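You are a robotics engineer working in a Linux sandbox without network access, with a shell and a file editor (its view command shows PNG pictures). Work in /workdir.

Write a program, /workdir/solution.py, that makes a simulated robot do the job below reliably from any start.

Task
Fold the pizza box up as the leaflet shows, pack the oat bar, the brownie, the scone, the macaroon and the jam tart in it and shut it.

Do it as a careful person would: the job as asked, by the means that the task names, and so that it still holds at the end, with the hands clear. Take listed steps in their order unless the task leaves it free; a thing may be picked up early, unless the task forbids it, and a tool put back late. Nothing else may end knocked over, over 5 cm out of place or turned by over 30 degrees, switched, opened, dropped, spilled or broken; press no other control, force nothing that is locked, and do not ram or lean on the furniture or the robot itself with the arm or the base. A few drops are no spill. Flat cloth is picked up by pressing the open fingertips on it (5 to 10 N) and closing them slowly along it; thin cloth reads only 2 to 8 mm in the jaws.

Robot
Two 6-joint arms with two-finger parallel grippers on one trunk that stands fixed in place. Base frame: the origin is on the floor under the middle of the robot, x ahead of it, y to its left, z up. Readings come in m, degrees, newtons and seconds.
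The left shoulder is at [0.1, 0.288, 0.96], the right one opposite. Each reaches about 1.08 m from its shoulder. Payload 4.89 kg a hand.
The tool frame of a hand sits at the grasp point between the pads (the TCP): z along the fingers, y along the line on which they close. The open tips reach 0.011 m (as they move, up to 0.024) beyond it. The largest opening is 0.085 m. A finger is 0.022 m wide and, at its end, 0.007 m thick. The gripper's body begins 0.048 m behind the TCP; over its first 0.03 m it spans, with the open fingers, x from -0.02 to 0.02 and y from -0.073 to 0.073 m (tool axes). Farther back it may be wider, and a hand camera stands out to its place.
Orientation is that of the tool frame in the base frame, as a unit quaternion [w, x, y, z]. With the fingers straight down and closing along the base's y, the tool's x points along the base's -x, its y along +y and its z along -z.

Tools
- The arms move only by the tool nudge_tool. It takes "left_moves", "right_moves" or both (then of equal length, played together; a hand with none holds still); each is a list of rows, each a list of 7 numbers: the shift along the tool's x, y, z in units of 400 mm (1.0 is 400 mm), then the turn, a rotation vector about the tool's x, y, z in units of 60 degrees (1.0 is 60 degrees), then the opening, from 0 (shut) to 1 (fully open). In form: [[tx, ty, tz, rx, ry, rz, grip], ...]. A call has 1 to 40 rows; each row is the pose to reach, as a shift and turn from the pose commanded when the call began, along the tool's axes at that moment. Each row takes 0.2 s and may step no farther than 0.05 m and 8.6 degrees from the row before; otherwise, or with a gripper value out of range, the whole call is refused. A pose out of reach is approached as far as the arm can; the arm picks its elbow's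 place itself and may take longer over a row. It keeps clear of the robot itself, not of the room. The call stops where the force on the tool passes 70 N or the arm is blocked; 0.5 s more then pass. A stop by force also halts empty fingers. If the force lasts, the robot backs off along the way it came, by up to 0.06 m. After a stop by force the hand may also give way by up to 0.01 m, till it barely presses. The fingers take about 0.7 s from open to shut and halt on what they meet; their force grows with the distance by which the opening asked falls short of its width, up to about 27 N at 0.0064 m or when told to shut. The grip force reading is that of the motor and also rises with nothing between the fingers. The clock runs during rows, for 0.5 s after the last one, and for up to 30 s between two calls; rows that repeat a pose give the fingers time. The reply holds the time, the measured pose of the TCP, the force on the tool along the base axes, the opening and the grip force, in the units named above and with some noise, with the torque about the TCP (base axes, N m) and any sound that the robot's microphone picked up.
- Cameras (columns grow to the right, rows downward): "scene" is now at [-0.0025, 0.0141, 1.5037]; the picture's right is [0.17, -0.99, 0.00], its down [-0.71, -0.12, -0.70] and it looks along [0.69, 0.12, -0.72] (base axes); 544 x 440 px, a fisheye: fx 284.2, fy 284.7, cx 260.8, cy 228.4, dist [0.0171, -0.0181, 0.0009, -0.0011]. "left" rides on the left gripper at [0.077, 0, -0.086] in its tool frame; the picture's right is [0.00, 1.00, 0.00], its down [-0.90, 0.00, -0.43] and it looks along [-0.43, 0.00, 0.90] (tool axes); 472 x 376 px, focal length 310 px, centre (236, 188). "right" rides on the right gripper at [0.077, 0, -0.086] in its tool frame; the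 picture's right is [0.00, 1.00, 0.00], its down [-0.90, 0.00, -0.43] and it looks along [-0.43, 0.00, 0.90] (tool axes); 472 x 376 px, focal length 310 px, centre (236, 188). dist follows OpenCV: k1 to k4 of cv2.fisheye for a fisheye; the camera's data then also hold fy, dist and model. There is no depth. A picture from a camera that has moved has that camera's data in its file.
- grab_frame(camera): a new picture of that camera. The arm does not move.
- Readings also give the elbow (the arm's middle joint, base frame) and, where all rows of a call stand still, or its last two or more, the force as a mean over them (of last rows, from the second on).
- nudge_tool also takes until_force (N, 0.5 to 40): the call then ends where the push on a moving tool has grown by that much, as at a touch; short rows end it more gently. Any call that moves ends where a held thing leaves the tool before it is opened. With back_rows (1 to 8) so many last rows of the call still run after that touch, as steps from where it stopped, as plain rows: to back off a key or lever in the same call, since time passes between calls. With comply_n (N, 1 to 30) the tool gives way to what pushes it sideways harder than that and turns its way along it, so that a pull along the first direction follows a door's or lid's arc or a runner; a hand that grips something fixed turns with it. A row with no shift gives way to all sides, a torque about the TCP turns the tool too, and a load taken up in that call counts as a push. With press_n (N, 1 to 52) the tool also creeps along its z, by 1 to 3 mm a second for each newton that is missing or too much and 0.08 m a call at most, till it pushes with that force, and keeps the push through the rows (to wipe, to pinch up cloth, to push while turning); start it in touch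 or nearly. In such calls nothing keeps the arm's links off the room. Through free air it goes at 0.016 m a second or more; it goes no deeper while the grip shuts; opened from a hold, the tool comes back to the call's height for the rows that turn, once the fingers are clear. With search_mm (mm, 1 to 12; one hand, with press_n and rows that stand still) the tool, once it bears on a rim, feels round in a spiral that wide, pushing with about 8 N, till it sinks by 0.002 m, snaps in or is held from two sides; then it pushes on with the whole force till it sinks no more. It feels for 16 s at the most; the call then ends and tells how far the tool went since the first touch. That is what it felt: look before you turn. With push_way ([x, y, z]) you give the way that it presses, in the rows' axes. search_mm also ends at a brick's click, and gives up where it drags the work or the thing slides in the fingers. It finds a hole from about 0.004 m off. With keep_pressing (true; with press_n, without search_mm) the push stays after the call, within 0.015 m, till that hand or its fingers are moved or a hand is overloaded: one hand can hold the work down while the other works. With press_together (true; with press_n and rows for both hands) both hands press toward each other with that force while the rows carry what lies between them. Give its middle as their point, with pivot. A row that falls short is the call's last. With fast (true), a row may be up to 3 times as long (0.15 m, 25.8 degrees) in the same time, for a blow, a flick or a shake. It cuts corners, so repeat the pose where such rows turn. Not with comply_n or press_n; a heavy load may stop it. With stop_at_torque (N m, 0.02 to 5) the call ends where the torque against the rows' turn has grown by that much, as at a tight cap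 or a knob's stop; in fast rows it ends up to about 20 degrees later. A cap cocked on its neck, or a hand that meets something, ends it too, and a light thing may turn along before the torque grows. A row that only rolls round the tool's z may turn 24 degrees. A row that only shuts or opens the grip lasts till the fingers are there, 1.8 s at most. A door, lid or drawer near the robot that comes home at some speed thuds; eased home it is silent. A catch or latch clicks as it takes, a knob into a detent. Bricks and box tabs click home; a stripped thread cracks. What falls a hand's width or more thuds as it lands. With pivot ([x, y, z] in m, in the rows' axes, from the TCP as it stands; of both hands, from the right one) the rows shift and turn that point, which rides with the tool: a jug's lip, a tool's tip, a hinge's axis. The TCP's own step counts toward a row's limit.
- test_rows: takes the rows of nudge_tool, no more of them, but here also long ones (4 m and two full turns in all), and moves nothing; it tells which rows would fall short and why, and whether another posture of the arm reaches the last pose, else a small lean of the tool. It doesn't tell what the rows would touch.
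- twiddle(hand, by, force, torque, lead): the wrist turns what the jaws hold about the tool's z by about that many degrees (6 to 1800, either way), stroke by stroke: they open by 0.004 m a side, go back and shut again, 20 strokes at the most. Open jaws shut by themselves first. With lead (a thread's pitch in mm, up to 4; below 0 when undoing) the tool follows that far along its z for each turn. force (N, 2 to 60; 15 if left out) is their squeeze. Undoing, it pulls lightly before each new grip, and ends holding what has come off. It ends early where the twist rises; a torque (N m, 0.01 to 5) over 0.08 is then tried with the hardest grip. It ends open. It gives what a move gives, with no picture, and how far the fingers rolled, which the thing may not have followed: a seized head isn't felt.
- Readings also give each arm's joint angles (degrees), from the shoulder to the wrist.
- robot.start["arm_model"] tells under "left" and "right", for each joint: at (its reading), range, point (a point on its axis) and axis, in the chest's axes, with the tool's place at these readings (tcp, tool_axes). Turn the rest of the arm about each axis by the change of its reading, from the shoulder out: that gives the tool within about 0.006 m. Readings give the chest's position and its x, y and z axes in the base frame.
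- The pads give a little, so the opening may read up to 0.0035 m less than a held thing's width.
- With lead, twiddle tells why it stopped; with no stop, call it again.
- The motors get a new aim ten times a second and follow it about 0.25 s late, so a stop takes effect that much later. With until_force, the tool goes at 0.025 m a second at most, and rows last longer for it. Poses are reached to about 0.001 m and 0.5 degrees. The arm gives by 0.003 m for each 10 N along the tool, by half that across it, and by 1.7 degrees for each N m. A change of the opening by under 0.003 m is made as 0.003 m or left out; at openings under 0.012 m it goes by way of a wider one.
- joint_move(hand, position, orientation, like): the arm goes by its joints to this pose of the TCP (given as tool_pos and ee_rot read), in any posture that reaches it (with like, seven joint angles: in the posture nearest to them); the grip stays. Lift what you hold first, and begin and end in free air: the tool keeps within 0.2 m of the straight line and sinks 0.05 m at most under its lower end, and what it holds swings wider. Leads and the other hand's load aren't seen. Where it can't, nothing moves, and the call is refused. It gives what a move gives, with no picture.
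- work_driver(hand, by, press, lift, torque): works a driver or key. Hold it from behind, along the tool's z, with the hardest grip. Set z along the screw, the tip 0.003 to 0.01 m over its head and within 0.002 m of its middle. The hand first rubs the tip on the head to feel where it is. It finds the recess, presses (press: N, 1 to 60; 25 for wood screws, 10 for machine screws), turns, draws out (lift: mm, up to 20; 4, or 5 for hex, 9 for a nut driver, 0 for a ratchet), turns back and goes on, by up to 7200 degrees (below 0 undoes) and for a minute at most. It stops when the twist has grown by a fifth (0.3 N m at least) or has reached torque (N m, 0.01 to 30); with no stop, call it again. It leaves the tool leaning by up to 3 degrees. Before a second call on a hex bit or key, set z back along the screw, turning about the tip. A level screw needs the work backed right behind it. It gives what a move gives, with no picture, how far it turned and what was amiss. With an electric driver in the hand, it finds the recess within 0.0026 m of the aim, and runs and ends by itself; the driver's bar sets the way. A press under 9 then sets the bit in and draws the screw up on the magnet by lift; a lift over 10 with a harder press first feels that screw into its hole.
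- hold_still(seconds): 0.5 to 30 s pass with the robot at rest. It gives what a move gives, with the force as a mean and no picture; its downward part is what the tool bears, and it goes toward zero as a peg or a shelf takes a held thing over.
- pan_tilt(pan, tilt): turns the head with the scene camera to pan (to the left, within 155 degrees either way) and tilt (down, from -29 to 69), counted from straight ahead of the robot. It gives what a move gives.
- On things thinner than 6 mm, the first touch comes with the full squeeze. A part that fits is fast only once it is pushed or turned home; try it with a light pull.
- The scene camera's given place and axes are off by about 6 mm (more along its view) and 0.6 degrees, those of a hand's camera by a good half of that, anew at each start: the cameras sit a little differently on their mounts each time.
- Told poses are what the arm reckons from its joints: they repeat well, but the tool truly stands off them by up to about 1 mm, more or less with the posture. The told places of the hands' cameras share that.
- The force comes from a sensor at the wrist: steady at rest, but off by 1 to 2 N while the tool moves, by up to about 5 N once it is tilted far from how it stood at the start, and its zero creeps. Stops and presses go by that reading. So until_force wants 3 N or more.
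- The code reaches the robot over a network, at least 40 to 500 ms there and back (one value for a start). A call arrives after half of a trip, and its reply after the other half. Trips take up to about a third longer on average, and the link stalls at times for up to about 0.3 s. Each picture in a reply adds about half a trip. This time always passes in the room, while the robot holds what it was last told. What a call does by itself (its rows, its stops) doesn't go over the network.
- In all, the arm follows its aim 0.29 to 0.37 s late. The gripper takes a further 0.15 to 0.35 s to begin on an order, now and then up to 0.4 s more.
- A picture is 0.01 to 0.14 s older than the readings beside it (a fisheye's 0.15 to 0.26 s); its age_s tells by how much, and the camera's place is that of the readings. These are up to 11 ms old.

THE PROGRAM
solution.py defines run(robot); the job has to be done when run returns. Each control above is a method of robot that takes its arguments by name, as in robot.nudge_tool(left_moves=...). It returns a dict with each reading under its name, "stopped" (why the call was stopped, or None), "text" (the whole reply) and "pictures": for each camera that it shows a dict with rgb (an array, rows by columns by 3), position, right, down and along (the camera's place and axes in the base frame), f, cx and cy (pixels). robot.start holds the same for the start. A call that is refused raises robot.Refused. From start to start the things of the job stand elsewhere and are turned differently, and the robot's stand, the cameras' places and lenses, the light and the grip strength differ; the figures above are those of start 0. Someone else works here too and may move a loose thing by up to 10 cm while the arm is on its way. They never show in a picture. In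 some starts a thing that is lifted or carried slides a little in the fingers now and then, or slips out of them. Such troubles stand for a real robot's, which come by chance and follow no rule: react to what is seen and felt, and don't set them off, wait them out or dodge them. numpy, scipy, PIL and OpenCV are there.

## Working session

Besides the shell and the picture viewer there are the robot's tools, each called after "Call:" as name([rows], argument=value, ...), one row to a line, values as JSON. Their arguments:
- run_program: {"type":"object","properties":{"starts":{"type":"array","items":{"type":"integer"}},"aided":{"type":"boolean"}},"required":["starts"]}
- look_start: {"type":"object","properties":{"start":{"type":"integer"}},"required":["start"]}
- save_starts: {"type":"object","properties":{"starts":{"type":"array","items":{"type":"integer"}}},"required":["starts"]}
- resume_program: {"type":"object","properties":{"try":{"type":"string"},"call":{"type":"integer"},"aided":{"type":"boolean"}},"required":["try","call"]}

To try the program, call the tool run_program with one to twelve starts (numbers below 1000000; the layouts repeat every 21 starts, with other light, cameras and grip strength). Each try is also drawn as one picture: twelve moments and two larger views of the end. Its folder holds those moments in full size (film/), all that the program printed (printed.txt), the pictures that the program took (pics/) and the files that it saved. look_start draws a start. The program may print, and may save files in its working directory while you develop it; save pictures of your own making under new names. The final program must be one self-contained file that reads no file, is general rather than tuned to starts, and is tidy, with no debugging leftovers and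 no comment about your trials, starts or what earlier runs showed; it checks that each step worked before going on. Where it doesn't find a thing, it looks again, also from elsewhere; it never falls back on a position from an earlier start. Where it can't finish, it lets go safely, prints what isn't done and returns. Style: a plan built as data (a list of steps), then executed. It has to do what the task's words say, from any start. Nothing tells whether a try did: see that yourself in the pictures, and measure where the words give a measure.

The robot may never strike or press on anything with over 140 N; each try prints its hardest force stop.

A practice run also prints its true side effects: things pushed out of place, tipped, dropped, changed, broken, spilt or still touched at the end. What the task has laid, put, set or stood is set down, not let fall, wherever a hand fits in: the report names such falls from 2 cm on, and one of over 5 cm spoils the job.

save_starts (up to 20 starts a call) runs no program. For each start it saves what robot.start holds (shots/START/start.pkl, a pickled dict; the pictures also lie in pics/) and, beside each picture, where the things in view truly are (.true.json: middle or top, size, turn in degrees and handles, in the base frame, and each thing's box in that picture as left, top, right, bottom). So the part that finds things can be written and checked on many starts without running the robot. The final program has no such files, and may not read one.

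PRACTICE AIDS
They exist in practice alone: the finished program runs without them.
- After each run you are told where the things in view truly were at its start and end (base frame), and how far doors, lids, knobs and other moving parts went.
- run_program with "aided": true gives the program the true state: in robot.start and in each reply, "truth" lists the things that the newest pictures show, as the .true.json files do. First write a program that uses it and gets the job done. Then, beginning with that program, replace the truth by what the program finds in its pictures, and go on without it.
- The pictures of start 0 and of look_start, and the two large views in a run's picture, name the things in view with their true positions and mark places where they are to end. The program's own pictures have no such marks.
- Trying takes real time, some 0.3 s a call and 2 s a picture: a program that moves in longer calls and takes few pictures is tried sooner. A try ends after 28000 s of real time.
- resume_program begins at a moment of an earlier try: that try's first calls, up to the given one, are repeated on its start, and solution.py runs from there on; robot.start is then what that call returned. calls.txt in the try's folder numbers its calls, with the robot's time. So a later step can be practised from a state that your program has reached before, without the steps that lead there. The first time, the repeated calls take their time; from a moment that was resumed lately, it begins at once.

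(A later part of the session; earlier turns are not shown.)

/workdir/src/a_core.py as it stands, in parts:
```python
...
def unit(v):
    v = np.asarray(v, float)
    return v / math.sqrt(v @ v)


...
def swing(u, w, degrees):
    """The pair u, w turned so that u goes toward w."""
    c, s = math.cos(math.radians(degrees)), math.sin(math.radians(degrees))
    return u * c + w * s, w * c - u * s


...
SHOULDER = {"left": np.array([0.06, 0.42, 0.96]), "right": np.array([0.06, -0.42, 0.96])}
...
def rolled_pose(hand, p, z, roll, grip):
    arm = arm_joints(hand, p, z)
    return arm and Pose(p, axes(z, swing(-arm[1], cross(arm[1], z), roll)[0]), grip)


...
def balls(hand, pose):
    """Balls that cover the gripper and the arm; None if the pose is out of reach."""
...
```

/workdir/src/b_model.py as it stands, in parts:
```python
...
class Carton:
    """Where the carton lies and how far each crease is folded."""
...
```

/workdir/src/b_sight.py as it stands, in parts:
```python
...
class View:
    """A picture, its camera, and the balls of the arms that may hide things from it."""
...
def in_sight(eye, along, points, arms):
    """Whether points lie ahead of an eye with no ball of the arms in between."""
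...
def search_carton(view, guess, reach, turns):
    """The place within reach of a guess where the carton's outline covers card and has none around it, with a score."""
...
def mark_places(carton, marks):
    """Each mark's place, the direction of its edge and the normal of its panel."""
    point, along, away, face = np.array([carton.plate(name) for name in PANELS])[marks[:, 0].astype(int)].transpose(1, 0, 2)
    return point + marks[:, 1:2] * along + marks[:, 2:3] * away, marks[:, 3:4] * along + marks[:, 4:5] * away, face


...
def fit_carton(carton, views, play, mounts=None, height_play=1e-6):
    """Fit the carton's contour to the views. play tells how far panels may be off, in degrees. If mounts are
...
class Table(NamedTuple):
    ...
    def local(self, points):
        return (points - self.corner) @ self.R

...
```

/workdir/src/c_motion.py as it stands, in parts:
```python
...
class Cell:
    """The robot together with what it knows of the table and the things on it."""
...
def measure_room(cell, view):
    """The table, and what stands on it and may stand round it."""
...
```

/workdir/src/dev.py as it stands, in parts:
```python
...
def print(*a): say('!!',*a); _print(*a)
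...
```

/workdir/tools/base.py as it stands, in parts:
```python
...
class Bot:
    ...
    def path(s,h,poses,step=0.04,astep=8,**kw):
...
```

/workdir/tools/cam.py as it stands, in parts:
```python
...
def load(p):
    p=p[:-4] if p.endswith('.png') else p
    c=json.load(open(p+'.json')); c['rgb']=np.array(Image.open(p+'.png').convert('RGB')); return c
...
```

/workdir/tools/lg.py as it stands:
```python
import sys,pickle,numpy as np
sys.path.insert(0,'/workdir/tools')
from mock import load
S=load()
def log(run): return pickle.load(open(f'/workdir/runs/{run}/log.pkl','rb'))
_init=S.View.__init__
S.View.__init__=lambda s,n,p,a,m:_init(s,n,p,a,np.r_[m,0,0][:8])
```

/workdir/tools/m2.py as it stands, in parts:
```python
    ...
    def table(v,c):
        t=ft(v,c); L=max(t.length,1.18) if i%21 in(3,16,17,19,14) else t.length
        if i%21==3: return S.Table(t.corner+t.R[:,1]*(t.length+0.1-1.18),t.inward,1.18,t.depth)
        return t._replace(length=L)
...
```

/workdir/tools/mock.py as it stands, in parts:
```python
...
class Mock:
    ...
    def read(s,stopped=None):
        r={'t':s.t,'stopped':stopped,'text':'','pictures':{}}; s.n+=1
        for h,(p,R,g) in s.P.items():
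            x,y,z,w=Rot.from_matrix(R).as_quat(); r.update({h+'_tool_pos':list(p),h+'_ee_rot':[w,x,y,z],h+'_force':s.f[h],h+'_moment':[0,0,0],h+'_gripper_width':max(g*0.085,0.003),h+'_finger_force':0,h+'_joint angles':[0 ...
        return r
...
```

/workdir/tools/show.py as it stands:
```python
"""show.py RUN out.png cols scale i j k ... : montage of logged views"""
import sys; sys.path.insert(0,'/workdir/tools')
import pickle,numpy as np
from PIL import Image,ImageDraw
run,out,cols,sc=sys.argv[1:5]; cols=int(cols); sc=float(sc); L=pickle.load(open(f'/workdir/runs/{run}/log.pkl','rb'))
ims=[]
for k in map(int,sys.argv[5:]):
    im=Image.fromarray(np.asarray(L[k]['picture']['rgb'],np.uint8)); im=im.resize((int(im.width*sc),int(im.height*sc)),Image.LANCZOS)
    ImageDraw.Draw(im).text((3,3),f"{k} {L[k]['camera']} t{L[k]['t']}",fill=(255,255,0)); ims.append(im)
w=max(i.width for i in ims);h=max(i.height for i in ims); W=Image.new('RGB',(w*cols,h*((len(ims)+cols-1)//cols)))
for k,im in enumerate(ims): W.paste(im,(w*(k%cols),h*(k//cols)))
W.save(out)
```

View /workdir/view/a.png

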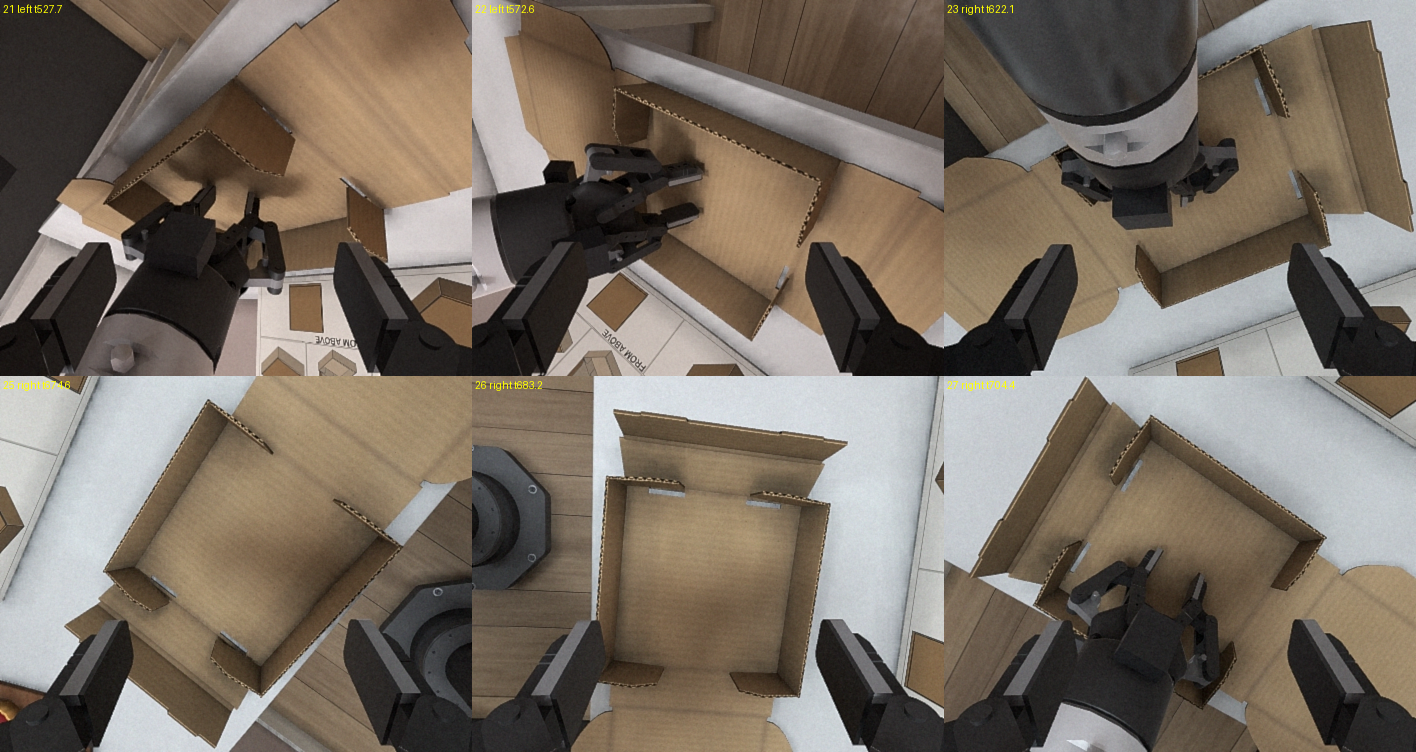

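```bash
cd /workdir; cat > /tmp/q1.py <<'E'
import sys,glob,re,pickle
for d in sorted(glob.glob('/workdir/runs/05[45]_*')):
    try: t=open(d+'/trace.txt').read()
    except: continue
    if '== roll' not in t: continue
    a=t[t.index('== stand the front'):t.index('== roll')]; b=t[t.index('== roll'):]; b=b[:b.index('\n== ')] if '\n== ' in b else b
    L=pickle.load(open(d+'/log.pkl','rb'))
    e=[e for e in L if e['step'].startswith('roll')][0]; T=e['truth']
    ang=[round(T[k]['now']) if k in T else None for k in('pizza box front wall','pizza box wall top','pizza box inner wall')]
    rf=[l for l in a.splitlines() if ' raise_front n' in l]
    print(d[-12:],int(d.split('start')[1])%21,ang,re.findall(r'# front.*',a),[re.search(r'F\[.*?\]',l).group(0) for l in rf[1:3]],[ (l.split()[2][0],re.search(r'F\[.*?\]',l).group(0),re.search(r' w(\S+)',l).group(1)) for l in b.splitlines() if ' roll_wall n' in l][:3], b.count('!!'))
E
python3 /tmp/q1.py; cat src/b_model.py
```

```text
054_start212 2 [50, None, 24] ['# front left 5.0'] ['F[-2.2, 3.5, 2.8]', 'F[-0.2, 0.7, 4.5]'] [('l', 'F[-1.5, 1.7, 2.2]', '0.0403'), ('l', 'F[-5.4, 1.1, 20.5]', '0.0473'), ('l', 'F[3.6, -5.5, 0.9]', '0.0143')] 0
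054_start213 3 [50, None, 23] ['# front left 4.5'] ['F[2.3, 2.6, 2.8]', 'F[0.8, 1.7, 2.7]'] [('r', 'F[0.7, 1.6, 1.6]', '0.0404'), ('r', 'F[-10.5, 2.2, 23.3]', '0.0472'), ('r', 'F[-2.2, -4.1, 1.9]', '0.0149')] 0
054_start214 4 [None, 12, 25] ['# front left 4.9'] ['F[0.6, 3.0, 4.8]', 'F[1.6, 1.8, 4.9]'] [('l', 'F[-1.2, 1.9, 2.7]', '0.0407'), ('l', 'F[-9.5, 2.1, 25.4]', '0.0444'), ('l', 'F[1.9, -1.7, 9.6]', '0.0136')] 0
054_start220 10 [50, None, 26] ['# front left 5.3'] ['F[-0.4, 2.2, 4.5]', 'F[1.9, 1.1, 5.3]'] [('l', 'F[1.6, 1.8, 3.1]', '0.0409'), ('l', 'F[3.2, 2.1, 16.8]', '0.0476'), ('l', 'F[2.8, -2.6, 4.4]', '0.0151')] 0
054_start222 12 [50, None, 25] ['# front left 4.4'] ['F[-0.1, 4.3, 5.0]', 'F[-0.2, 2.5, 3.9]'] [('l', 'F[2.0, 1.7, 1.7]', '0.0405'), ('l', 'F[3.3, -4.1, 17.7]', '0.0485'), ('l', 'F[1.5, -7.7, -0.3]', '0.0139')] 0
054_start223 13 [50, None, 25] ['# front left 4.4'] ['F[0.6, 3.0, 4.3]', 'F[1.2, 1.1, 4.0]'] [('l', 'F[0.7, 2.0, 1.6]', '0.0403'), ('l', 'F[0.7, 2.9, 16.8]', '0.0481'), ('l', 'F[-0.6, -4.5, -0.1]', '0.0159')] 0
054_start224 14 [50, 15, None] ['# front left 4.6'] ['F[4.1, 3.3, 4.1]', 'F[1.6, 1.9, 3.2]'] [('r', 'F[-0.3, 2.3, 2.5]', '0.0408'), ('r', 'F[3.7, 7.9, 13.5]', '0.0463'), ('r', 'F[0.6, -1.8, 9.5]', '0.0348')] 1
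054_start225 15 [None, 12, 25] ['# front left 5.4'] ['F[0.8, 4.3, 3.6]', 'F[-0.7, 2.7, 4.3]'] [('l', 'F[-0.6, 1.5, 3.3]', '0.0399'), ('l', 'F[-4.7, -5.5, 13.0]', '0.0507'), ('l', 'F[0.4, -0.8, 5.2]', '0.0285')] 0
054_start226 16 [50, None, 22] ['# front left 4.9'] ['F[2.3, 1.6, 3.1]', 'F[1.6, 0.0, 4.1]'] [('r', 'F[1.7, 1.6, 0.8]', '0.04'), ('r', 'F[-7.4, 0.8, 12.9]', '0.046'), ('r', 'F[-0.3, 0.0, 1.9]', '0.0213')] 0
054_start227 17 [None, 14, 24] ['# front left 4.3'] ['F[0.4, 4.4, 3.0]', 'F[0.9, 3.8, 2.8]'] [('l', 'F[0.5, 2.7, 1.5]', '0.0403'), ('l', 'F[-5.9, 2.0, 16.3]', '0.0504'), ('l', 'F[2.5, -0.5, 2.5]', '0.0151')] 0
054_start228 18 [None, 10, 28] ['# front left 6.2'] ['F[2.1, 4.5, 3.7]', 'F[1.1, 4.3, 5.1]'] [('l', 'F[-1.8, 1.6, 4.5]', '0.0405'), ('l', 'F[-7.2, 3.2, 21.4]', '0.0464'), ('l', 'F[1.8, -1.5, 10.8]', '0.0135')] 0
054_start229 19 [None, 13, 24] ['# front left 4.3'] ['F[-1.1, 2.8, 4.2]', 'F[-1.4, 1.7, 3.5]'] [('l', 'F[-0.4, 1.3, 2.3]', '0.0408'), ('l', 'F[-6.6, 3.6, 21.8]', '0.0488'), ('l', 'F[4.0, 2.3, 11.0]', '0.0148')] 0
055_start315 0 [None, 16, 24] ['# front left 4.8'] ['F[0.2, 2.3, 4.5]', 'F[-1.8, 1.8, 5.1]'] [('l', 'F[-0.3, 2.0, 2.3]', '0.0408'), ('l', 'F[-4.4, 1.4, 11.4]', '0.0444'), ('l', 'F[0.9, -5.3, 0.2]', '0.0141')] 0
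055_start316 1 [49, None, 24] ['# front left 4.0'] ['F[-1.1, 2.2, 4.1]', 'F[-0.8, 0.2, 4.4]'] [('l', 'F[0.8, 1.8, 2.9]', '0.0404'), ('l', 'F[1.8, -3.3, 18.8]', '0.046'), ('l', 'F[0.9, -7.2, -0.5]', '0.014')] 0
055_start318 3 [50, None, 23] ['# front left 5.4'] ['F[1.1, 1.7, 4.1]', 'F[-0.6, 1.8, 4.4]'] [('r', 'F[0.7, 2.3, 2.0]', '0.0402'), ('r', 'F[-10.2, 3.2, 26.7]', '0.0452'), ('r', 'F[-1.9, -4.6, 3.8]', '0.0133')] 0
055_start320 5 [50, 14, 24] ['# front left 5.5'] ['F[-1.5, 4.4, 3.5]', 'F[0.6, 3.2, 4.2]'] [('l', 'F[0.6, 1.9, 2.4]', '0.04'), ('l', 'F[-10.0, 4.3, 27.5]', '0.0449'), ('l', 'F[3.3, -1.1, 6.2]', '0.014')] 0
055_start322 7 [50, None, 26] ['# front left 4.8'] ['F[-1.6, 3.8, 4.0]', 'F[1.1, 2.2, 4.9]'] [('l', 'F[-0.9, 1.8, 1.6]', '0.04'), ('l', 'F[0.4, 2.5, 23.3]', '0.0464'), ('l', 'F[-0.2, -1.0, 3.2]', '0.0128')] 0
055_start329 14 [39, 17, None] ['# front left 4.8'] ['F[2.4, 1.6, 4.0]', 'F[0.9, 1.1, 2.6]'] [('r', 'F[1.1, 2.4, 2.0]', '0.0403'), ('r', 'F[1.1, 1.9, 10.4]', '0.041'), ('r', 'F[-12.4, -7.4, 19.3]', '0.0317')] 6
055_start331 16 [50, None, 23] ['# front left 5.3'] ['F[2.4, 2.5, 4.3]', 'F[1.2, 1.5, 6.1]'] [('r', 'F[1.1, 2.0, 3.1]', '0.0405'), ('r', 'F[-3.7, 5.2, 17.1]', '0.048'), ('r', 'F[-2.4, -2.1, 2.6]', '0.016')] 0
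055_start335 20 [50, 15, None] ['# front left 5.7'] ['F[2.3, 1.7, 3.3]', 'F[1.4, 1.0, 3.6]'] [('r', 'F[1.1, 1.5, 2.2]', '0.0409'), ('r', 'F[-7.6, 0.4, 15.3]', '0.0508'), ('r', 'F[-3.6, -5.0, 1.1]', '0.0155')] 0
055_start339 3 [50, None, 22] ['# front left 5.0'] ['F[3.2, 0.9, 1.7]', 'F[1.8, 0.9, 2.5]'] [('r', 'F[0.3, 2.6, 3.1]', '0.04'), ('r', 'F[-4.1, 6.0, 19.9]', '0.0444'), ('r', 'F[-0.4, -0.9, 4.7]', '0.0144')] 0
055_start352 16 [50, 16, None] ['# front left 5.3'] ['F[2.0, 2.4, 3.7]', 'F[1.1, 1.4, 4.8]'] [('r', 'F[1.2, 0.2, 2.6]', '0.0408'), ('r', 'F[-11.1, -1.2, 17.6]', '0.048'), ('r', 'F[-0.3, -0.1, 3.5]', '0.038')] 0
055_start356 20 [50, 14, None] ['# front left 4.1'] ['F[-0.7, 2.6, 3.7]', 'F[-0.8, 0.8, 4.3]'] [('r', 'F[1.6, 1.4, 1.3]', '0.0395'), ('r', 'F[-10.3, 2.2, 24.0]', '0.0467'), ('r', 'F[-2.4, -3.0, 1.6]', '0.0137')] 0

# ---------------------------------------------------------------- the carton

CARD = 0.003


class Panel(NamedTuple):
    parent: str
    crease: tuple      # middle of the crease on the flat blank
    outward: tuple
    outline: tuple     # corners as (along the crease, away from it)

    @property
    def length(self):
        return max(out for _, out in self.outline)


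def both_ends(*half):
    return tuple(half) + tuple((-along, out) for along, out in reversed(half))


def carton_panels():
    """The blank: x leads away from the robot, y toward the front wall. Along a crease is outward turned left."""
    panels = {
        "base": Panel("", (0, -0.0965), (0, 1), both_ends((0.0915, 0), (0.0915, 0.193))),
        "front wall": Panel("base", (0, 0.0965), (0, 1), both_ends((0.0925, 0), (0.0925, 0.05))),
        "wall top": Panel("front wall", (0, 0.1465), (0, 1), both_ends((0.088, 0), (0.088, 0.007))),
        "inner wall": Panel("wall top", (0, 0.1535), (0, 1), both_ends((0.088, 0), (0.085, 0.047))),
        "back wall": Panel("", (0, -0.0965), (0, -1), both_ends((0.0925, 0), (0.0925, 0.05))),
        "lid": Panel("back wall", (0, -0.1465), (0, -1), both_ends((0.087, 0), (0.087, 0.183))),
        "flap": Panel("lid", (0, -0.3295), (0, -1), both_ends((0.081, 0), (0.069, 0.041))),
    }
    wing = ((-0.084, 0), (-0.0685, 0.0413), (0.038, 0.0413), (0.066, 0.027), (0.079, 0.014), (0.085, 0))
    for name, s in (("near", -1), ("far", 1)):
        side = f"{name} side"
        panels[side] = Panel("base", (s * 0.0915, 0), (s, 0), both_ends((0.093, 0), (0.093, 0.05)))
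        panels[f"{name} wing"] = Panel("lid", (s * 0.087, -0.238), (s, 0), tuple((s * a, b) for a, b in wing))
        for end, e, length in (("front", 1, 0.059), ("back", -1, 0.058)):
            ear = ((-0.0225, 0), (-0.0225, length), (0.0125, length), (0.0225, length - 0.019), (0.0225, 0))
            panels[f"{name} {end} ear"] = Panel(side, (s * 0.117, e * 0.093), (0, e),
                                                tuple((-s * e * a, b) for a, b in ear))
    return panels


PANELS = carton_panels()


class Carton:
    """Where the carton lies and how far each crease is folded."""

    def __init__(self, centre, yaw, angles=None):
        self.centre, self.yaw = np.array(centre, float), yaw
        self.angles = {**dict.fromkeys(PANELS, 0.0), **(angles or {})}
        self.x, self.y = swing(X, Y, yaw)
        self.frames = {}

    def at(self, x, y, z=0.0):
        return self.centre + x * self.x + y * self.y + z * Z

    def contains(self, point):
        return max(abs((point - self.centre) @ self.x), abs((point - self.centre) @ self.y)) < 0.092

    def folded(self, angles):
        return Carton(self.centre, self.yaw, {**self.angles, **angles})

    def placed(self, centre, yaw):
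        return Carton(centre, yaw, self.angles)

    def frame(self, name):
        """Rotation and shift that take points of the flat blank to where this panel has them."""
        if not name:
            return np.stack([self.x, self.y, Z], 1), self.at(0, 0, CARD / 2)
        if name not in self.frames:
            panel = PANELS[name]
            R, t = self.frame(panel.parent)
            fold = turn(cross((*panel.outward, 0), Z), self.angles[name])
            pivot = np.array([*panel.crease, 0])
            self.frames[name] = R @ fold, t + R @ (pivot - fold @ pivot)
        return self.frames[name]

    def crease(self, name, along=0.0):
        """A point on a crease, the way its panel points while unfolded, and the way it folds."""
        panel = PANELS[name]
        R, t = self.frame(panel.parent)
        out, inner = R @ (*panel.outward, 0), R[:, 2]
        return t + R @ (*panel.crease, 0) + along * cross(inner, out), out, inner

    def plate(self, name):
        """The middle of a panel's crease and its axes: along the crease, away from it, to its inner face."""
        point, out, inner = self.crease(name)
        away, face = swing(out, inner, self.angles[name])
        return point, cross(inner, out), away, face

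    def corners(self, name):
        point, along, away, _ = self.plate(name)
        return point + np.array(PANELS[name].outline) @ [along, away]

    def blocks(self, without=()):
        """The panels that stand off the table."""
        found = []
        for name, panel in PANELS.items():
            point, along, away, face = self.plate(name)
            middle = point + away * panel.length / 2
            if name not in without and middle[2] > self.centre[2] + CARD:
                half = (max(abs(a) for a, _ in panel.outline), panel.length / 2, CARD / 2)
                found.append(Block(middle, np.stack([along, away, face], 1), np.array(half)))
        return found


def either(name, *angles):
    return [{name: angle} for angle in angles]


def with_children(name):
    return [name] + [n for child, panel in PANELS.items() if panel.parent == name for n in with_children(child)]
```

```bash
cd /workdir; cat > /tmp/q2.py <<'E'
import sys; sys.path.insert(0,'/workdir/tools')
from lg import *
X,Y,Z=np.eye(3)
for run in sys.argv[1:]:
    L=log(run); V=[S.View(e['camera'],e['picture'],e['arms'],np.zeros(8)) for e in L[:3] if e['camera']=='scene']
    ahead=S.Carton(0.7*S.swing(X,Y,-15)[0]+0.74*Z,0)
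    sc,g=S.search_carton(V[0],ahead,0.45,np.arange(-180,180,5)); print(run,sc,g.centre,g.yaw)
    sc,g=S.search_carton(V[-1],g,0.15,np.arange(-180,180,5)); print(sc,g.centre,g.yaw)
    cell=S.Cell.__new__(S.Cell); cell.carton=S.fit_carton(g,V[-1:],{})[0]; print(cell.carton.centre,cell.carton.yaw)
    S.measure_room(cell,V[-1]); print(cell.table); print({k:(cell.table.local(b.centre).round(3),b.half.round(3)) for k,b in cell.fixtures.items() if k in('leaflet','board')})
E
python3 /tmp/q2.py 055_start350 055_start329 054_start224; python3 tools/show.py 055_start350 view/a.png 2 1.3 0 1
```

```text
055_start350 0.09965518 [ 0.56614808 -0.51617333  0.74      ] -45
0.08097207 [ 0.61614808 -0.47617333  0.74      ] 50
[ 0.61568004 -0.48662509  0.74      ] 47.67697104687102
Table(corner=array([ 1.36376036, -1.40286804,  0.74      ]), inward=array([ 0.72897464,  0.6845407 , -0.        ]), length=np.float64(1.3760000000000001), depth=np.float64(0.57768111516326))
{'leaflet': (array([0.513, 0.394, 0.16 ]), array([ 0.065, -0.274,  0.16 ])), 'board': (array([0.392, 1.211, 0.018]), array([0.126, 0.085, 0.02 ]))}
055_start329 0.13452923 [ 0.58614808 -0.53617333  0.74      ] -45
0.084742256 [ 0.58614808 -0.53617333  0.74      ] -45
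[ 0.58254725 -0.53802893  0.74      ] -43.324298079946516
Table(corner=array([-8.01023387e-05, -8.26506990e-01,  7.40000000e-01]), inward=array([ 0.7078379 , -0.70637491,  0.        ]), length=np.float64(1.1800000000000002), depth=np.float64(0.4745157911320411))
{'leaflet': (array([0.414, 0.435, 0.16 ]), array([0.061, 0.39 , 0.16 ])), 'board': (array([0.198, 0.991, 0.018]), array([0.13 , 0.085, 0.02 ]))}
054_start224 0.09951541 [ 0.57114808 -0.51117333  0.74      ] -45
0.07572708 [ 0.58114808 -0.50617333  0.74      ] -45
[ 0.57973218 -0.51409655  0.74      ] -43.22391226709367
Table(corner=array([-0.00730149, -0.81402503,  0.74      ]), inward=array([ 0.71000601, -0.70419562,  0.        ]), length=np.float64(1.1880000000000002), depth=np.float64(0.46122272002718284))
{'leaflet': (array([0.405, 0.44 , 0.16 ]), array([0.056, 0.395, 0.16 ])), 'board': (array([0.193, 1.002, 0.018]), array([0.13 , 0.085, 0.02 ]))}
```

View /workdir/view/a.png

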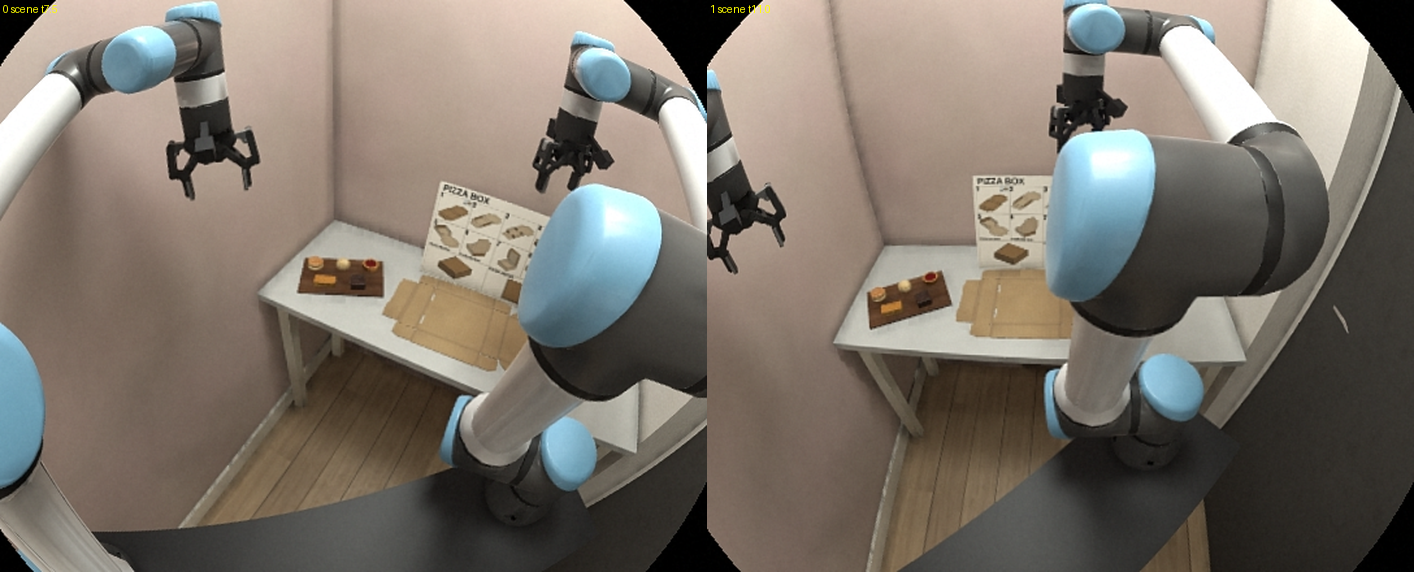

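```bash
cd /workdir; cat > /tmp/q3.py <<'E'
import sys; sys.path.insert(0,'/workdir/tools')
from lg import *
X,Y,Z=np.eye(3)
eye=log('055_start350')[1]['picture']['position']; print(eye)
for name,c in (('14',S.Carton([0.574,-0.533,0.74],-43)),('3',S.Carton([0.628,-0.379,0.74],-30)),('14 berth',S.Carton([0.47,-0.52,0.74],-45))):
    pts=S.mark_places(c,S.MARKS)[0]; print(name)
    for h in (1.24,1.1,1.4):
      for r in (0.26,0.3,0.38,0.5,0.62):
        row=[]
        for b in range(-75,61,15):
            p=S.SHOULDER['right']+r*S.swing(X,Y,b)[0]; p[2]=h
            pose=S.rolled_pose('right',p,-Z,0,1.0)
            row.append('  - ' if pose is None else '%4.0f'%(100*S.in_sight(eye,S.unit(c.centre-eye),pts,S.balls('right',pose)).mean()))
        print(h,r,*row)
E
python3 /tmp/q3.py; python3 - <<'E'
import pickle,numpy as np
for i in range(21):
    s=pickle.load(open(f'/workdir/shots/{i}/start.pkl','rb')); print(i,np.round(s['left_tool_pos'],2),np.round(s['right_tool_pos'],2),np.round(s['right_elbow'],2),[k for k in s if 'pan' in k and 0] ,s.get('head pan, tilt'))
E
```

```text
[-0.0228 -0.0575  1.5048]
14
1.24 0.26    5    2    6   12   91  100  100  100   93   61
1.24 0.3   38   21    0   17   74  100  100  100  100   84
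1.24 0.38   58   49   43   44   64   87  100  100  100  100
1.24 0.5   70   62   51   48   49   62   76   89  100  100
1.24 0.62   74   65   61   53   50   45   40   42   43   63
1.1 0.26    1    1   32   90  100  100   86   59   46   23
1.1 0.3    9    1    5   26   95  100   92   76   61   30
1.1 0.38   53   45   40   42   69   94  100   95   92   66
1.1 0.5   70   62   51   48   50   65   78   95  100  100
1.1 0.62   73   64   59   52   49   45   43   46   57   78
1.4 0.26   59   45   42   36   44   80  100  100  100  100
1.4 0.3   63   52   46   43   50   78   99  100  100  100
1.4 0.38   71   62   50   47   51   68   81   99  100  100
1.4 0.5   74   65   62   51   49   45   46   52   71   84
1.4 0.62   -    -    -    -    -    -    -    -    -    - 
3
1.24 0.26   38   31    3   36  100  100  100  100   96   71
1.24 0.3   67   51   36   43   91  100  100  100   96   58
1.24 0.38   82   77   74   76   86  100  100  100  100   96
1.24 0.5   88   84   81   80   80   86   97  100  100  100
1.24 0.62   92   86   83   79   77   74   73   74   76   86
1.1 0.26    5    2   16   82  100  100   91   80   61   42
1.1 0.3   42   32   10   46  100  100   98   82   57   22
1.1 0.38   81   75   72   74   89  100  100   94   80   44
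1.1 0.5   88   84   81   80   81   87   99  100  100  100
1.1 0.62   92   86   83   79   77   75   75   78   83   99
1.4 0.26   84   77   70   63   76   99  100  100  100  100
1.4 0.3   86   80   76   75   81   98  100  100  100  100
1.4 0.38   89   83   80   79   81   88  100  100  100  100
1.4 0.5   93   86   83   80   78   76   78   81   90  100
1.4 0.62   -    -    -    -    -    -    -    -    -    - 
14 berth
1.24 0.26   18    3    0   12   71  100  100  100  100   92
1.24 0.3   46   24    3    2   51   94  100  100  100   99
1.24 0.38   60   57   52   41   46   74   92  100  100  100
1.24 0.5   61   60   57   55   48   45   62   79   94  100
1.24 0.62   65   61   60   59   56   53   48   37   41   53
1.1 0.26   12    0   19   70   98  100   97   82   72   32
1.1 0.3   16    7    2    3   79  100  100   92   83   45
1.1 0.38   57   50   50   37   48   79   97  100   99   82
1.1 0.5   61   60   57   54   47   47   66   82   98  100
1.1 0.62   64   60   60   58   55   52   45   40   48   72
1.4 0.26   64   50   42   43   38   64   89  100  100  100
1.4 0.3   63   59   55   48   42   60   83  100  100  100
1.4 0.38   62   60   57   54   45   48   70   85   99  100
1.4 0.5   66   61   60   58   55   52   43   43   55   78
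1.4 0.62   -    -    -    -    -    -    -    -    -    - 
0 [0.41 0.38 1.05] [0.56 0.   1.03] [ 0.2  -0.34  1.36] [] [9.6, 45.8]
1 [0.53 0.42 0.98] [ 0.56 -0.02  0.99] [ 0.19 -0.35  1.36] [] [17.7, 46.5]
2 [0.47 0.44 0.98] [ 0.56 -0.03  0.99] [ 0.19 -0.35  1.36] [] [-7.7, 28.9]
3 [0.55 0.11 0.97] [ 0.58 -0.4   1.01] [ 0.1  -0.42  1.38] [] [-2.1, 24.4]
4 [0.44 0.34 1.07] [ 0.59 -0.1   1.02] [ 0.17 -0.37  1.37] [] [7.5, 41.9]
5 [0.5  0.5  1.08] [ 0.6  -0.08  1.01] [ 0.19 -0.36  1.36] [] [7.1, 39.0]
6 [0.56 0.45 0.97] [ 0.56 -0.07  1.07] [ 0.15 -0.38  1.37] [] [12.8, 42.6]
7 [0.4  0.4  1.06] [ 0.56 -0.    1.07] [ 0.19 -0.34  1.36] [] [15.6, 43.9]
8 [0.55 0.5  1.  ] [ 0.56 -0.01  1.02] [ 0.19 -0.34  1.36] [] [11.9, 42.2]
9 [0.48 0.43 0.99] [ 0.56 -0.07  1.05] [ 0.16 -0.37  1.37] [] [15.4, 42.7]
10 [0.49 0.37 1.05] [ 0.55 -0.09  1.07] [ 0.14 -0.38  1.37] [] [15.4, 44.0]
11 [0.55 0.38 1.  ] [ 0.56 -0.07  1.05] [ 0.16 -0.37  1.37] [] [-11.1, 32.9]
12 [0.5  0.47 1.05] [ 0.56 -0.02  1.05] [ 0.18 -0.35  1.36] [] [20.8, 49.6]
13 [0.44 0.47 1.04] [0.56 0.02 1.02] [ 0.2  -0.33  1.35] [] [21.7, 22.7]
14 [ 0.64 -0.02  1.  ] [ 0.47 -0.47  0.98] [-0.   -0.38  1.38] [] [-22.7, 46.5]
15 [0.42 0.37 1.04] [ 0.56 -0.05  1.  ] [ 0.18 -0.36  1.36] [] [19.8, 19.3]
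16 [0.55 0.12 1.08] [ 0.66 -0.41  1.05] [ 0.16 -0.43  1.37] [] [-24.2, 27.5]
17 [0.41 0.46 1.01] [ 0.56 -0.    1.07] [ 0.19 -0.34  1.36] [] [13.1, 43.5]
18 [0.47 0.47 1.01] [0.56 0.03 1.06] [ 0.2  -0.33  1.35] [] [9.2, 40.2]
19 [0.52 0.45 1.04] [ 0.56 -0.04  1.05] [ 0.17 -0.36  1.36] [] [20.0, 44.2]
20 [0.56 0.08 1.07] [ 0.65 -0.48  1.02] [ 0.16 -0.44  1.37] [] [-36.0, 49.7]
```

```bash
cd /workdir; for r in 054_start224 055_start352; do grep -n '== roll' -A62 runs/$r/trace.txt | grep -v 'let_go\|grab_\|hold_still\|pan_tilt' | cut -c1-190 | awk '/== bring/{exit} {print}'; done
```

```text
263:== roll the front wall over its ears and lock it
267-219 591.0 right park<make_way<hold<together n7  p[0.389, -0.6098, 1.0389] F[-0.4, -0.2, -1.5] w0.0421 g0.0 oF[-0.0, 0.0, -1.0]  
268-220 596.5 left join<travel<hold<together n18  p[0.4755, -0.4984, 0.8514] F[0.1, 0.0, -0.6] w0.0424 g0.1 oF[-0.0, -0.0, -2.0]  
269-221 600.8 left hold<together<roll_wall n17 {'until_force': 8} p[0.4753, -0.4984, 0.771] F[0.2, -0.6, 0.5] w0.0424 g0.1 oF[-0.0, -0.0, -2.0]  
270-222 603.2 left press<hold<together<roll_wall n8 {'press_n': 40, 'keep_pressing': True} p[0.4748, -0.4988, 0.7663] F[-2.4, 6.6, 39.9] w0.0452 g9.4 oF[-1.0, -0.0, -2.0]  
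271-223 613.5 right join<travel<look<together n40  p[0.4847, -0.4785, 0.9964] F[-1.4, -1.9, -0.4] w0.0853 g0.1 oF[-3.0, 5.0, 40.0]  
272-224 615.0 right join<travel<look<together n3  p[0.5147, -0.4284, 0.944] F[-1.1, -2.1, -0.7] w0.0853 g0.0 oF[-3.0, 4.0, 40.0]  
275-     true {'fw': 50, 'wt': 15, 'fs': 79}
276-     look 23 right ok moved [-0.1 -2.4] err [-1.2 -1.1] -0.1 
277-227 625.5 right join<travel<together<roll_wall n40  p[0.6453, -0.4044, 0.8728] F[-0.2, 0.0, -0.3] w0.04 g0.0 oF[-2.0, 5.0, 40.0]  
278-228 627.0 right join<travel<together<roll_wall n3  p[0.6546, -0.4022, 0.8669] F[-0.1, 0.7, -0.7] w0.04 g0.2 oF[-2.0, 5.0, 40.0]  
279-229 631.1 right roll_wall n16  p[0.5945, -0.4628, 0.8346] F[-0.3, 2.3, 2.5] w0.0408 g0.3 oF[-1.0, 4.0, 40.0]  
280-230 636.5 right roll_wall n19  p[0.5887, -0.4702, 0.7949] F[3.7, 7.9, 13.5] w0.0463 g7.0 oF[-2.0, -1.0, 39.0]  
281-231 743.4 right roll_wall n26  p[0.5966, -0.4632, 0.7945] F[0.6, -1.8, 9.5] w0.0348 g18.0 oF[0.0, 1.0, 39.0]  
282-232 745.0 right roll_wall n4  p[0.5954, -0.4636, 0.786] F[-8.6, -2.5, 19.3] w0.0351 g15.2 oF[1.0, 2.0, 39.0]  
283-233 750.9 right grip<roll_wall n1  p[0.5958, -0.4631, 0.783] F[-5.4, -1.1, 13.3] w0.0351 g14.4 oF[1.0, 1.0, 39.0]  
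284-   # rolled right 0.04 0.0351 [-5.4 -1.1 13.3]
285-234 753.4 right grip<roll_wall n1  p[0.5972, -0.4634, 0.7874] F[-1.1, 1.7, 4.7] w0.04 g1.3 oF[0.0, 1.0, 40.0] stopped in row 1 (right hand): the held thing left the tool; the commanded p
286-235 755.1 right grip<roll_wall n1  p[0.5962, -0.4627, 0.7809] F[-0.7, -0.5, 12.7] w0.0416 g3.7 oF[0.0, 1.0, 39.0]  
287-236 757.3 right rise<roll_wall n3  p[0.5957, -0.4613, 0.8387] F[1.5, 0.2, -0.6] w0.0341 g0.0 oF[0.0, 2.0, 40.0]  
288-!! roll the front wall over its ears and lock it: the inner wall did not roll over
292-240 767.1 left park<find_again n23  p[0.3273, 0.1504, 1.24] F[1.2, -0.4, 0.3] w0.0424 g0.1 oF[1.0, 0.0, -0.0]  
293-241 772.1 right park<find_again n16  p[0.328, -0.688, 1.2406] F[-0.2, 0.1, -1.3] w0.0341 g0.0 oF[0.0, -0.0, 1.0]  
297-   # again 0.06 [-0.005 -0.005  0.   ] 0.0
298-245 778.1 right join<travel<look<find_again n10  p[0.4562, -0.5457, 0.9511] F[0.1, -0.3, -0.2] w0.0853 g0.0 oF[0.0, -0.0, 0.0]  
301-     true {'iw': 51, 'fs': 81}
302-     look 25 right BAD moved [0. 0.] err [2.6 2.1] 0.4 
303-248 787.8 right join<travel<look<find_again n36  p[0.4958, -0.4971, 0.9615] F[-0.7, -1.2, -1.5] w0.0853 g0.1 oF[0.0, -0.0, 0.0]  
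306-     look 26 right ok moved [-2.6 -1.8] err [-0.1  0.2] -0.2 
307-251 792.1 right park<make_way<hold<together n7  p[0.3888, -0.6103, 1.0391] F[0.0, -0.4, -1.0] w0.0853 g0.0 oF[0.0, 0.0, 0.0]  
308-252 797.8 left join<travel<hold<together n23  p[0.4713, -0.504, 0.8514] F[0.6, -0.6, -0.5] w0.0424 g0.0 oF[0.0, -0.0, -1.0]  
309-253 802.0 left hold<together<roll_wall n17 {'until_force': 8} p[0.4737, -0.504, 0.7706] F[0.4, -0.8, 0.7] w0.0424 g0.1 oF[0.0, -0.0, -1.0]  
310-254 804.5 left press<hold<together<roll_wall n8 {'press_n': 40, 'keep_pressing': True} p[0.4734, -0.5043, 0.7661] F[-5.8, 9.3, 39.8] w0.0452 g10.0 oF[0.0, -0.0, -1.0]  
311-255 807.9 right join<travel<look<together n7  p[0.4798, -0.5127, 0.9597] F[-0.9, -0.7, -0.4] w0.0853 g0.1 oF[-6.0, 8.0, 40.0]  
314-     look 27 right ok moved [ 1.  -0.7] err [0.5 0.1] -0.6 
315-258 818.5 right join<travel<together<roll_wall n40  p[0.6352, -0.4196, 0.8781] F[-0.1, 0.3, -0.9] w0.0403 g0.0 oF[-5.0, 7.0, 40.0]  
316-259 820.4 right join<travel<together<roll_wall n5  p[0.6544, -0.4084, 0.8682] F[0.2, 0.3, -0.9] w0.0403 g0.1 oF[-5.0, 7.0, 40.0]  
317-260 824.5 right roll_wall n16  p[0.5939, -0.4669, 0.8341] F[0.7, 1.5, 0.1] w0.04 g0.1 oF[-4.0, 7.0, 40.0]  
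318-261 829.8 right roll_wall n19  p[0.5842, -0.4751, 0.7934] F[-5.6, -0.3, 13.1] w0.0421 g5.6 oF[-3.0, 6.0, 39.0]  
319-262 837.5 right roll_wall n26  p[0.5935, -0.4678, 0.7897] F[-5.7, -5.3, -0.7] w0.0143 g7.0 oF[-3.0, 6.0, 39.0]  
320-263 839.3 right roll_wall n4  p[0.594, -0.4674, 0.7807] F[-1.7, -0.9, 1.2] w0.0127 g3.8 oF[-3.0, 5.0, 40.0] stopped in row 4 (right hand): the held thing left the tool; the commanded pos
321-264 840.6 right roll_wall n2  p[0.5946, -0.4673, 0.7793] F[-2.5, -3.0, 2.7] w0.012 g2.3 oF[-3.0, 5.0, 40.0]  
322-265 842.8 right grip<roll_wall n1  p[0.595, -0.4668, 0.7784] F[-0.4, -2.6, -0.6] w0.0091 g29.6 oF[-3.0, 5.0, 40.0]  
323-   # rolled right 0.04 0.0091 [-0.4 -2.6 -0.6]
248:== roll the front wall over its ears and lock it
252-204 516.6 right park<make_way<hold<together n9  p[0.4265, -0.5174, 1.039] F[0.4, -0.5, 0.4] w0.0425 g0.1 oF[-1.0, -0.0, -0.0]  
253-205 523.8 left join<travel<hold<together n28  p[0.5412, -0.3258, 0.8537] F[0.3, 1.0, -0.9] w0.0425 g0.2 oF[0.0, 0.0, 0.0]  
254-206 527.9 left hold<together<roll_wall n17 {'until_force': 8} p[0.5431, -0.3256, 0.771] F[0.1, 1.1, 0.0] w0.0425 g0.1 oF[0.0, 0.0, 0.0]  
255-207 530.1 left press<hold<together<roll_wall n8 {'press_n': 40, 'keep_pressing': True} p[0.5432, -0.3268, 0.7667] F[-3.1, 7.4, 39.0] w0.0467 g9.4 oF[0.0, -0.0, 0.0]  
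256-208 538.3 right join<travel<look<together n27  p[0.5682, -0.2628, 0.9517] F[0.2, -0.4, 0.6] w0.0848 g0.0 oF[-3.0, 7.0, 39.0]  
259-     true {'fw': 50, 'wt': 16}
260-     look 23 right ok moved [-0.7 -1.4] err [ 0.1 -0.6] -0.1 
261-211 546.9 right join<travel<together<roll_wall n33  p[0.7476, -0.2192, 0.8686] F[-0.2, -0.3, 0.2] w0.0405 g0.1 oF[-3.0, 7.0, 40.0]  
262-212 550.8 right roll_wall n16  p[0.6878, -0.2797, 0.8348] F[1.2, 0.2, 2.6] w0.0408 g0.0 oF[-2.0, 7.0, 39.0]  
263-213 555.3 right roll_wall n19  p[0.6766, -0.2879, 0.7957] F[-11.1, -1.2, 17.6] w0.048 g13.6 oF[-1.0, 6.0, 38.0]  
264-214 572.2 right roll_wall n26  p[0.6808, -0.287, 0.7936] F[-0.3, -0.1, 3.5] w0.038 g3.2 oF[-1.0, 6.0, 39.0] stopped in row 5 (right hand): the held thing left the tool; the commanded pos
265-215 583.3 right roll_wall n21  p[0.687, -0.2808, 0.7887] F[-5.6, -5.5, 0.4] w0.0147 g7.7 oF[-0.0, 6.0, 39.0]  
266-216 585.0 right roll_wall n4  p[0.6882, -0.2804, 0.7796] F[-2.9, -1.6, 2.3] w0.0132 g3.3 oF[0.0, 6.0, 39.0] stopped in row 4 (right hand): the held thing left the tool; the commanded pos
267-217 585.9 right roll_wall n1  p[0.6885, -0.2799, 0.7794] F[-3.2, -3.7, 1.9] w0.0125 g1.8 oF[0.0, 6.0, 39.0]  
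268-218 587.8 right grip<roll_wall n1  p[0.6892, -0.2792, 0.7788] F[-3.1, -2.7, 1.6] w0.0092 g18.8 oF[0.0, 6.0, 39.0]  
269-   # rolled right 0.04 0.0092 [-3.1 -2.7  1.6]
273-222 596.8 left join<click_home<roll_wall n22  p[0.6138, -0.2101, 0.8645] F[-0.8, 0.5, -0.4] w0.0 g17.1 oF[1.0, -1.0, 2.0]  
274-223 598.0 left click_home<roll_wall n3  p[0.6143, -0.2099, 0.8219] F[-1.0, 0.9, 0.4] w0.0 g17.3 oF[-1.0, -0.0, 3.0]  
275-224 600.2 right grip<click_home<roll_wall n3  p[0.6894, -0.2785, 0.7785] F[-0.2, -0.3, 0.5] w0.0092 g18.0 oF[-1.0, 1.0, 0.0]  
276-225 602.4 left press<click_home<roll_wall n8 {'press_n': 30, 'keep_pressing': True} p[0.6137, -0.2098, 0.8173] F[-6.3, 6.0, 30.6] w0.0 g17.2 oF[2.0, -2.0, -1.0]  
277-   # top 0 30 0.0029 0.0092 0
278-226 603.7 right grip<click_home<roll_wall n3  p[0.6896, -0.2788, 0.7784] F[2.3, -1.8, -1.6] w0.0092 g18.6 oF[-6.0, 6.0, 31.0]  
279-227 606.0 left press<click_home<roll_wall n8 {'press_n': 50, 'keep_pressing': True} p[0.6136, -0.2107, 0.8147] F[-10.6, 7.3, 49.3] w0.0 g17.3 oF[4.0, -3.0, -3.0]  ['heard: click, click']
280-   # top 0 50 0.0003 0.0095 2
281-228 608.7 right grip<click_home<roll_wall n3  p[0.6896, -0.278, 0.779] F[0.0, -0.2, 0.4] w0.0107 g0.0 oF[-9.0, 6.0, 48.0]  
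282-229 610.2 left click_home<roll_wall n4  p[0.614, -0.2096, 0.8361] F[-0.7, 0.4, -0.9] w0.0 g16.9 oF[-0.0, -0.0, 0.0]  
283-230 612.5 right grip<roll_wall n1  p[0.6894, -0.2782, 0.7789] F[0.1, -0.1, 0.3] w0.0335 g0.0 oF[-1.0, 0.0, -1.0]  
284-231 613.8 right rise<roll_wall n3  p[0.689, -0.2784, 0.8424] F[-0.1, -0.1, -0.3] w0.0335 g0.1 oF[-1.0, 0.0, -1.0]  
```

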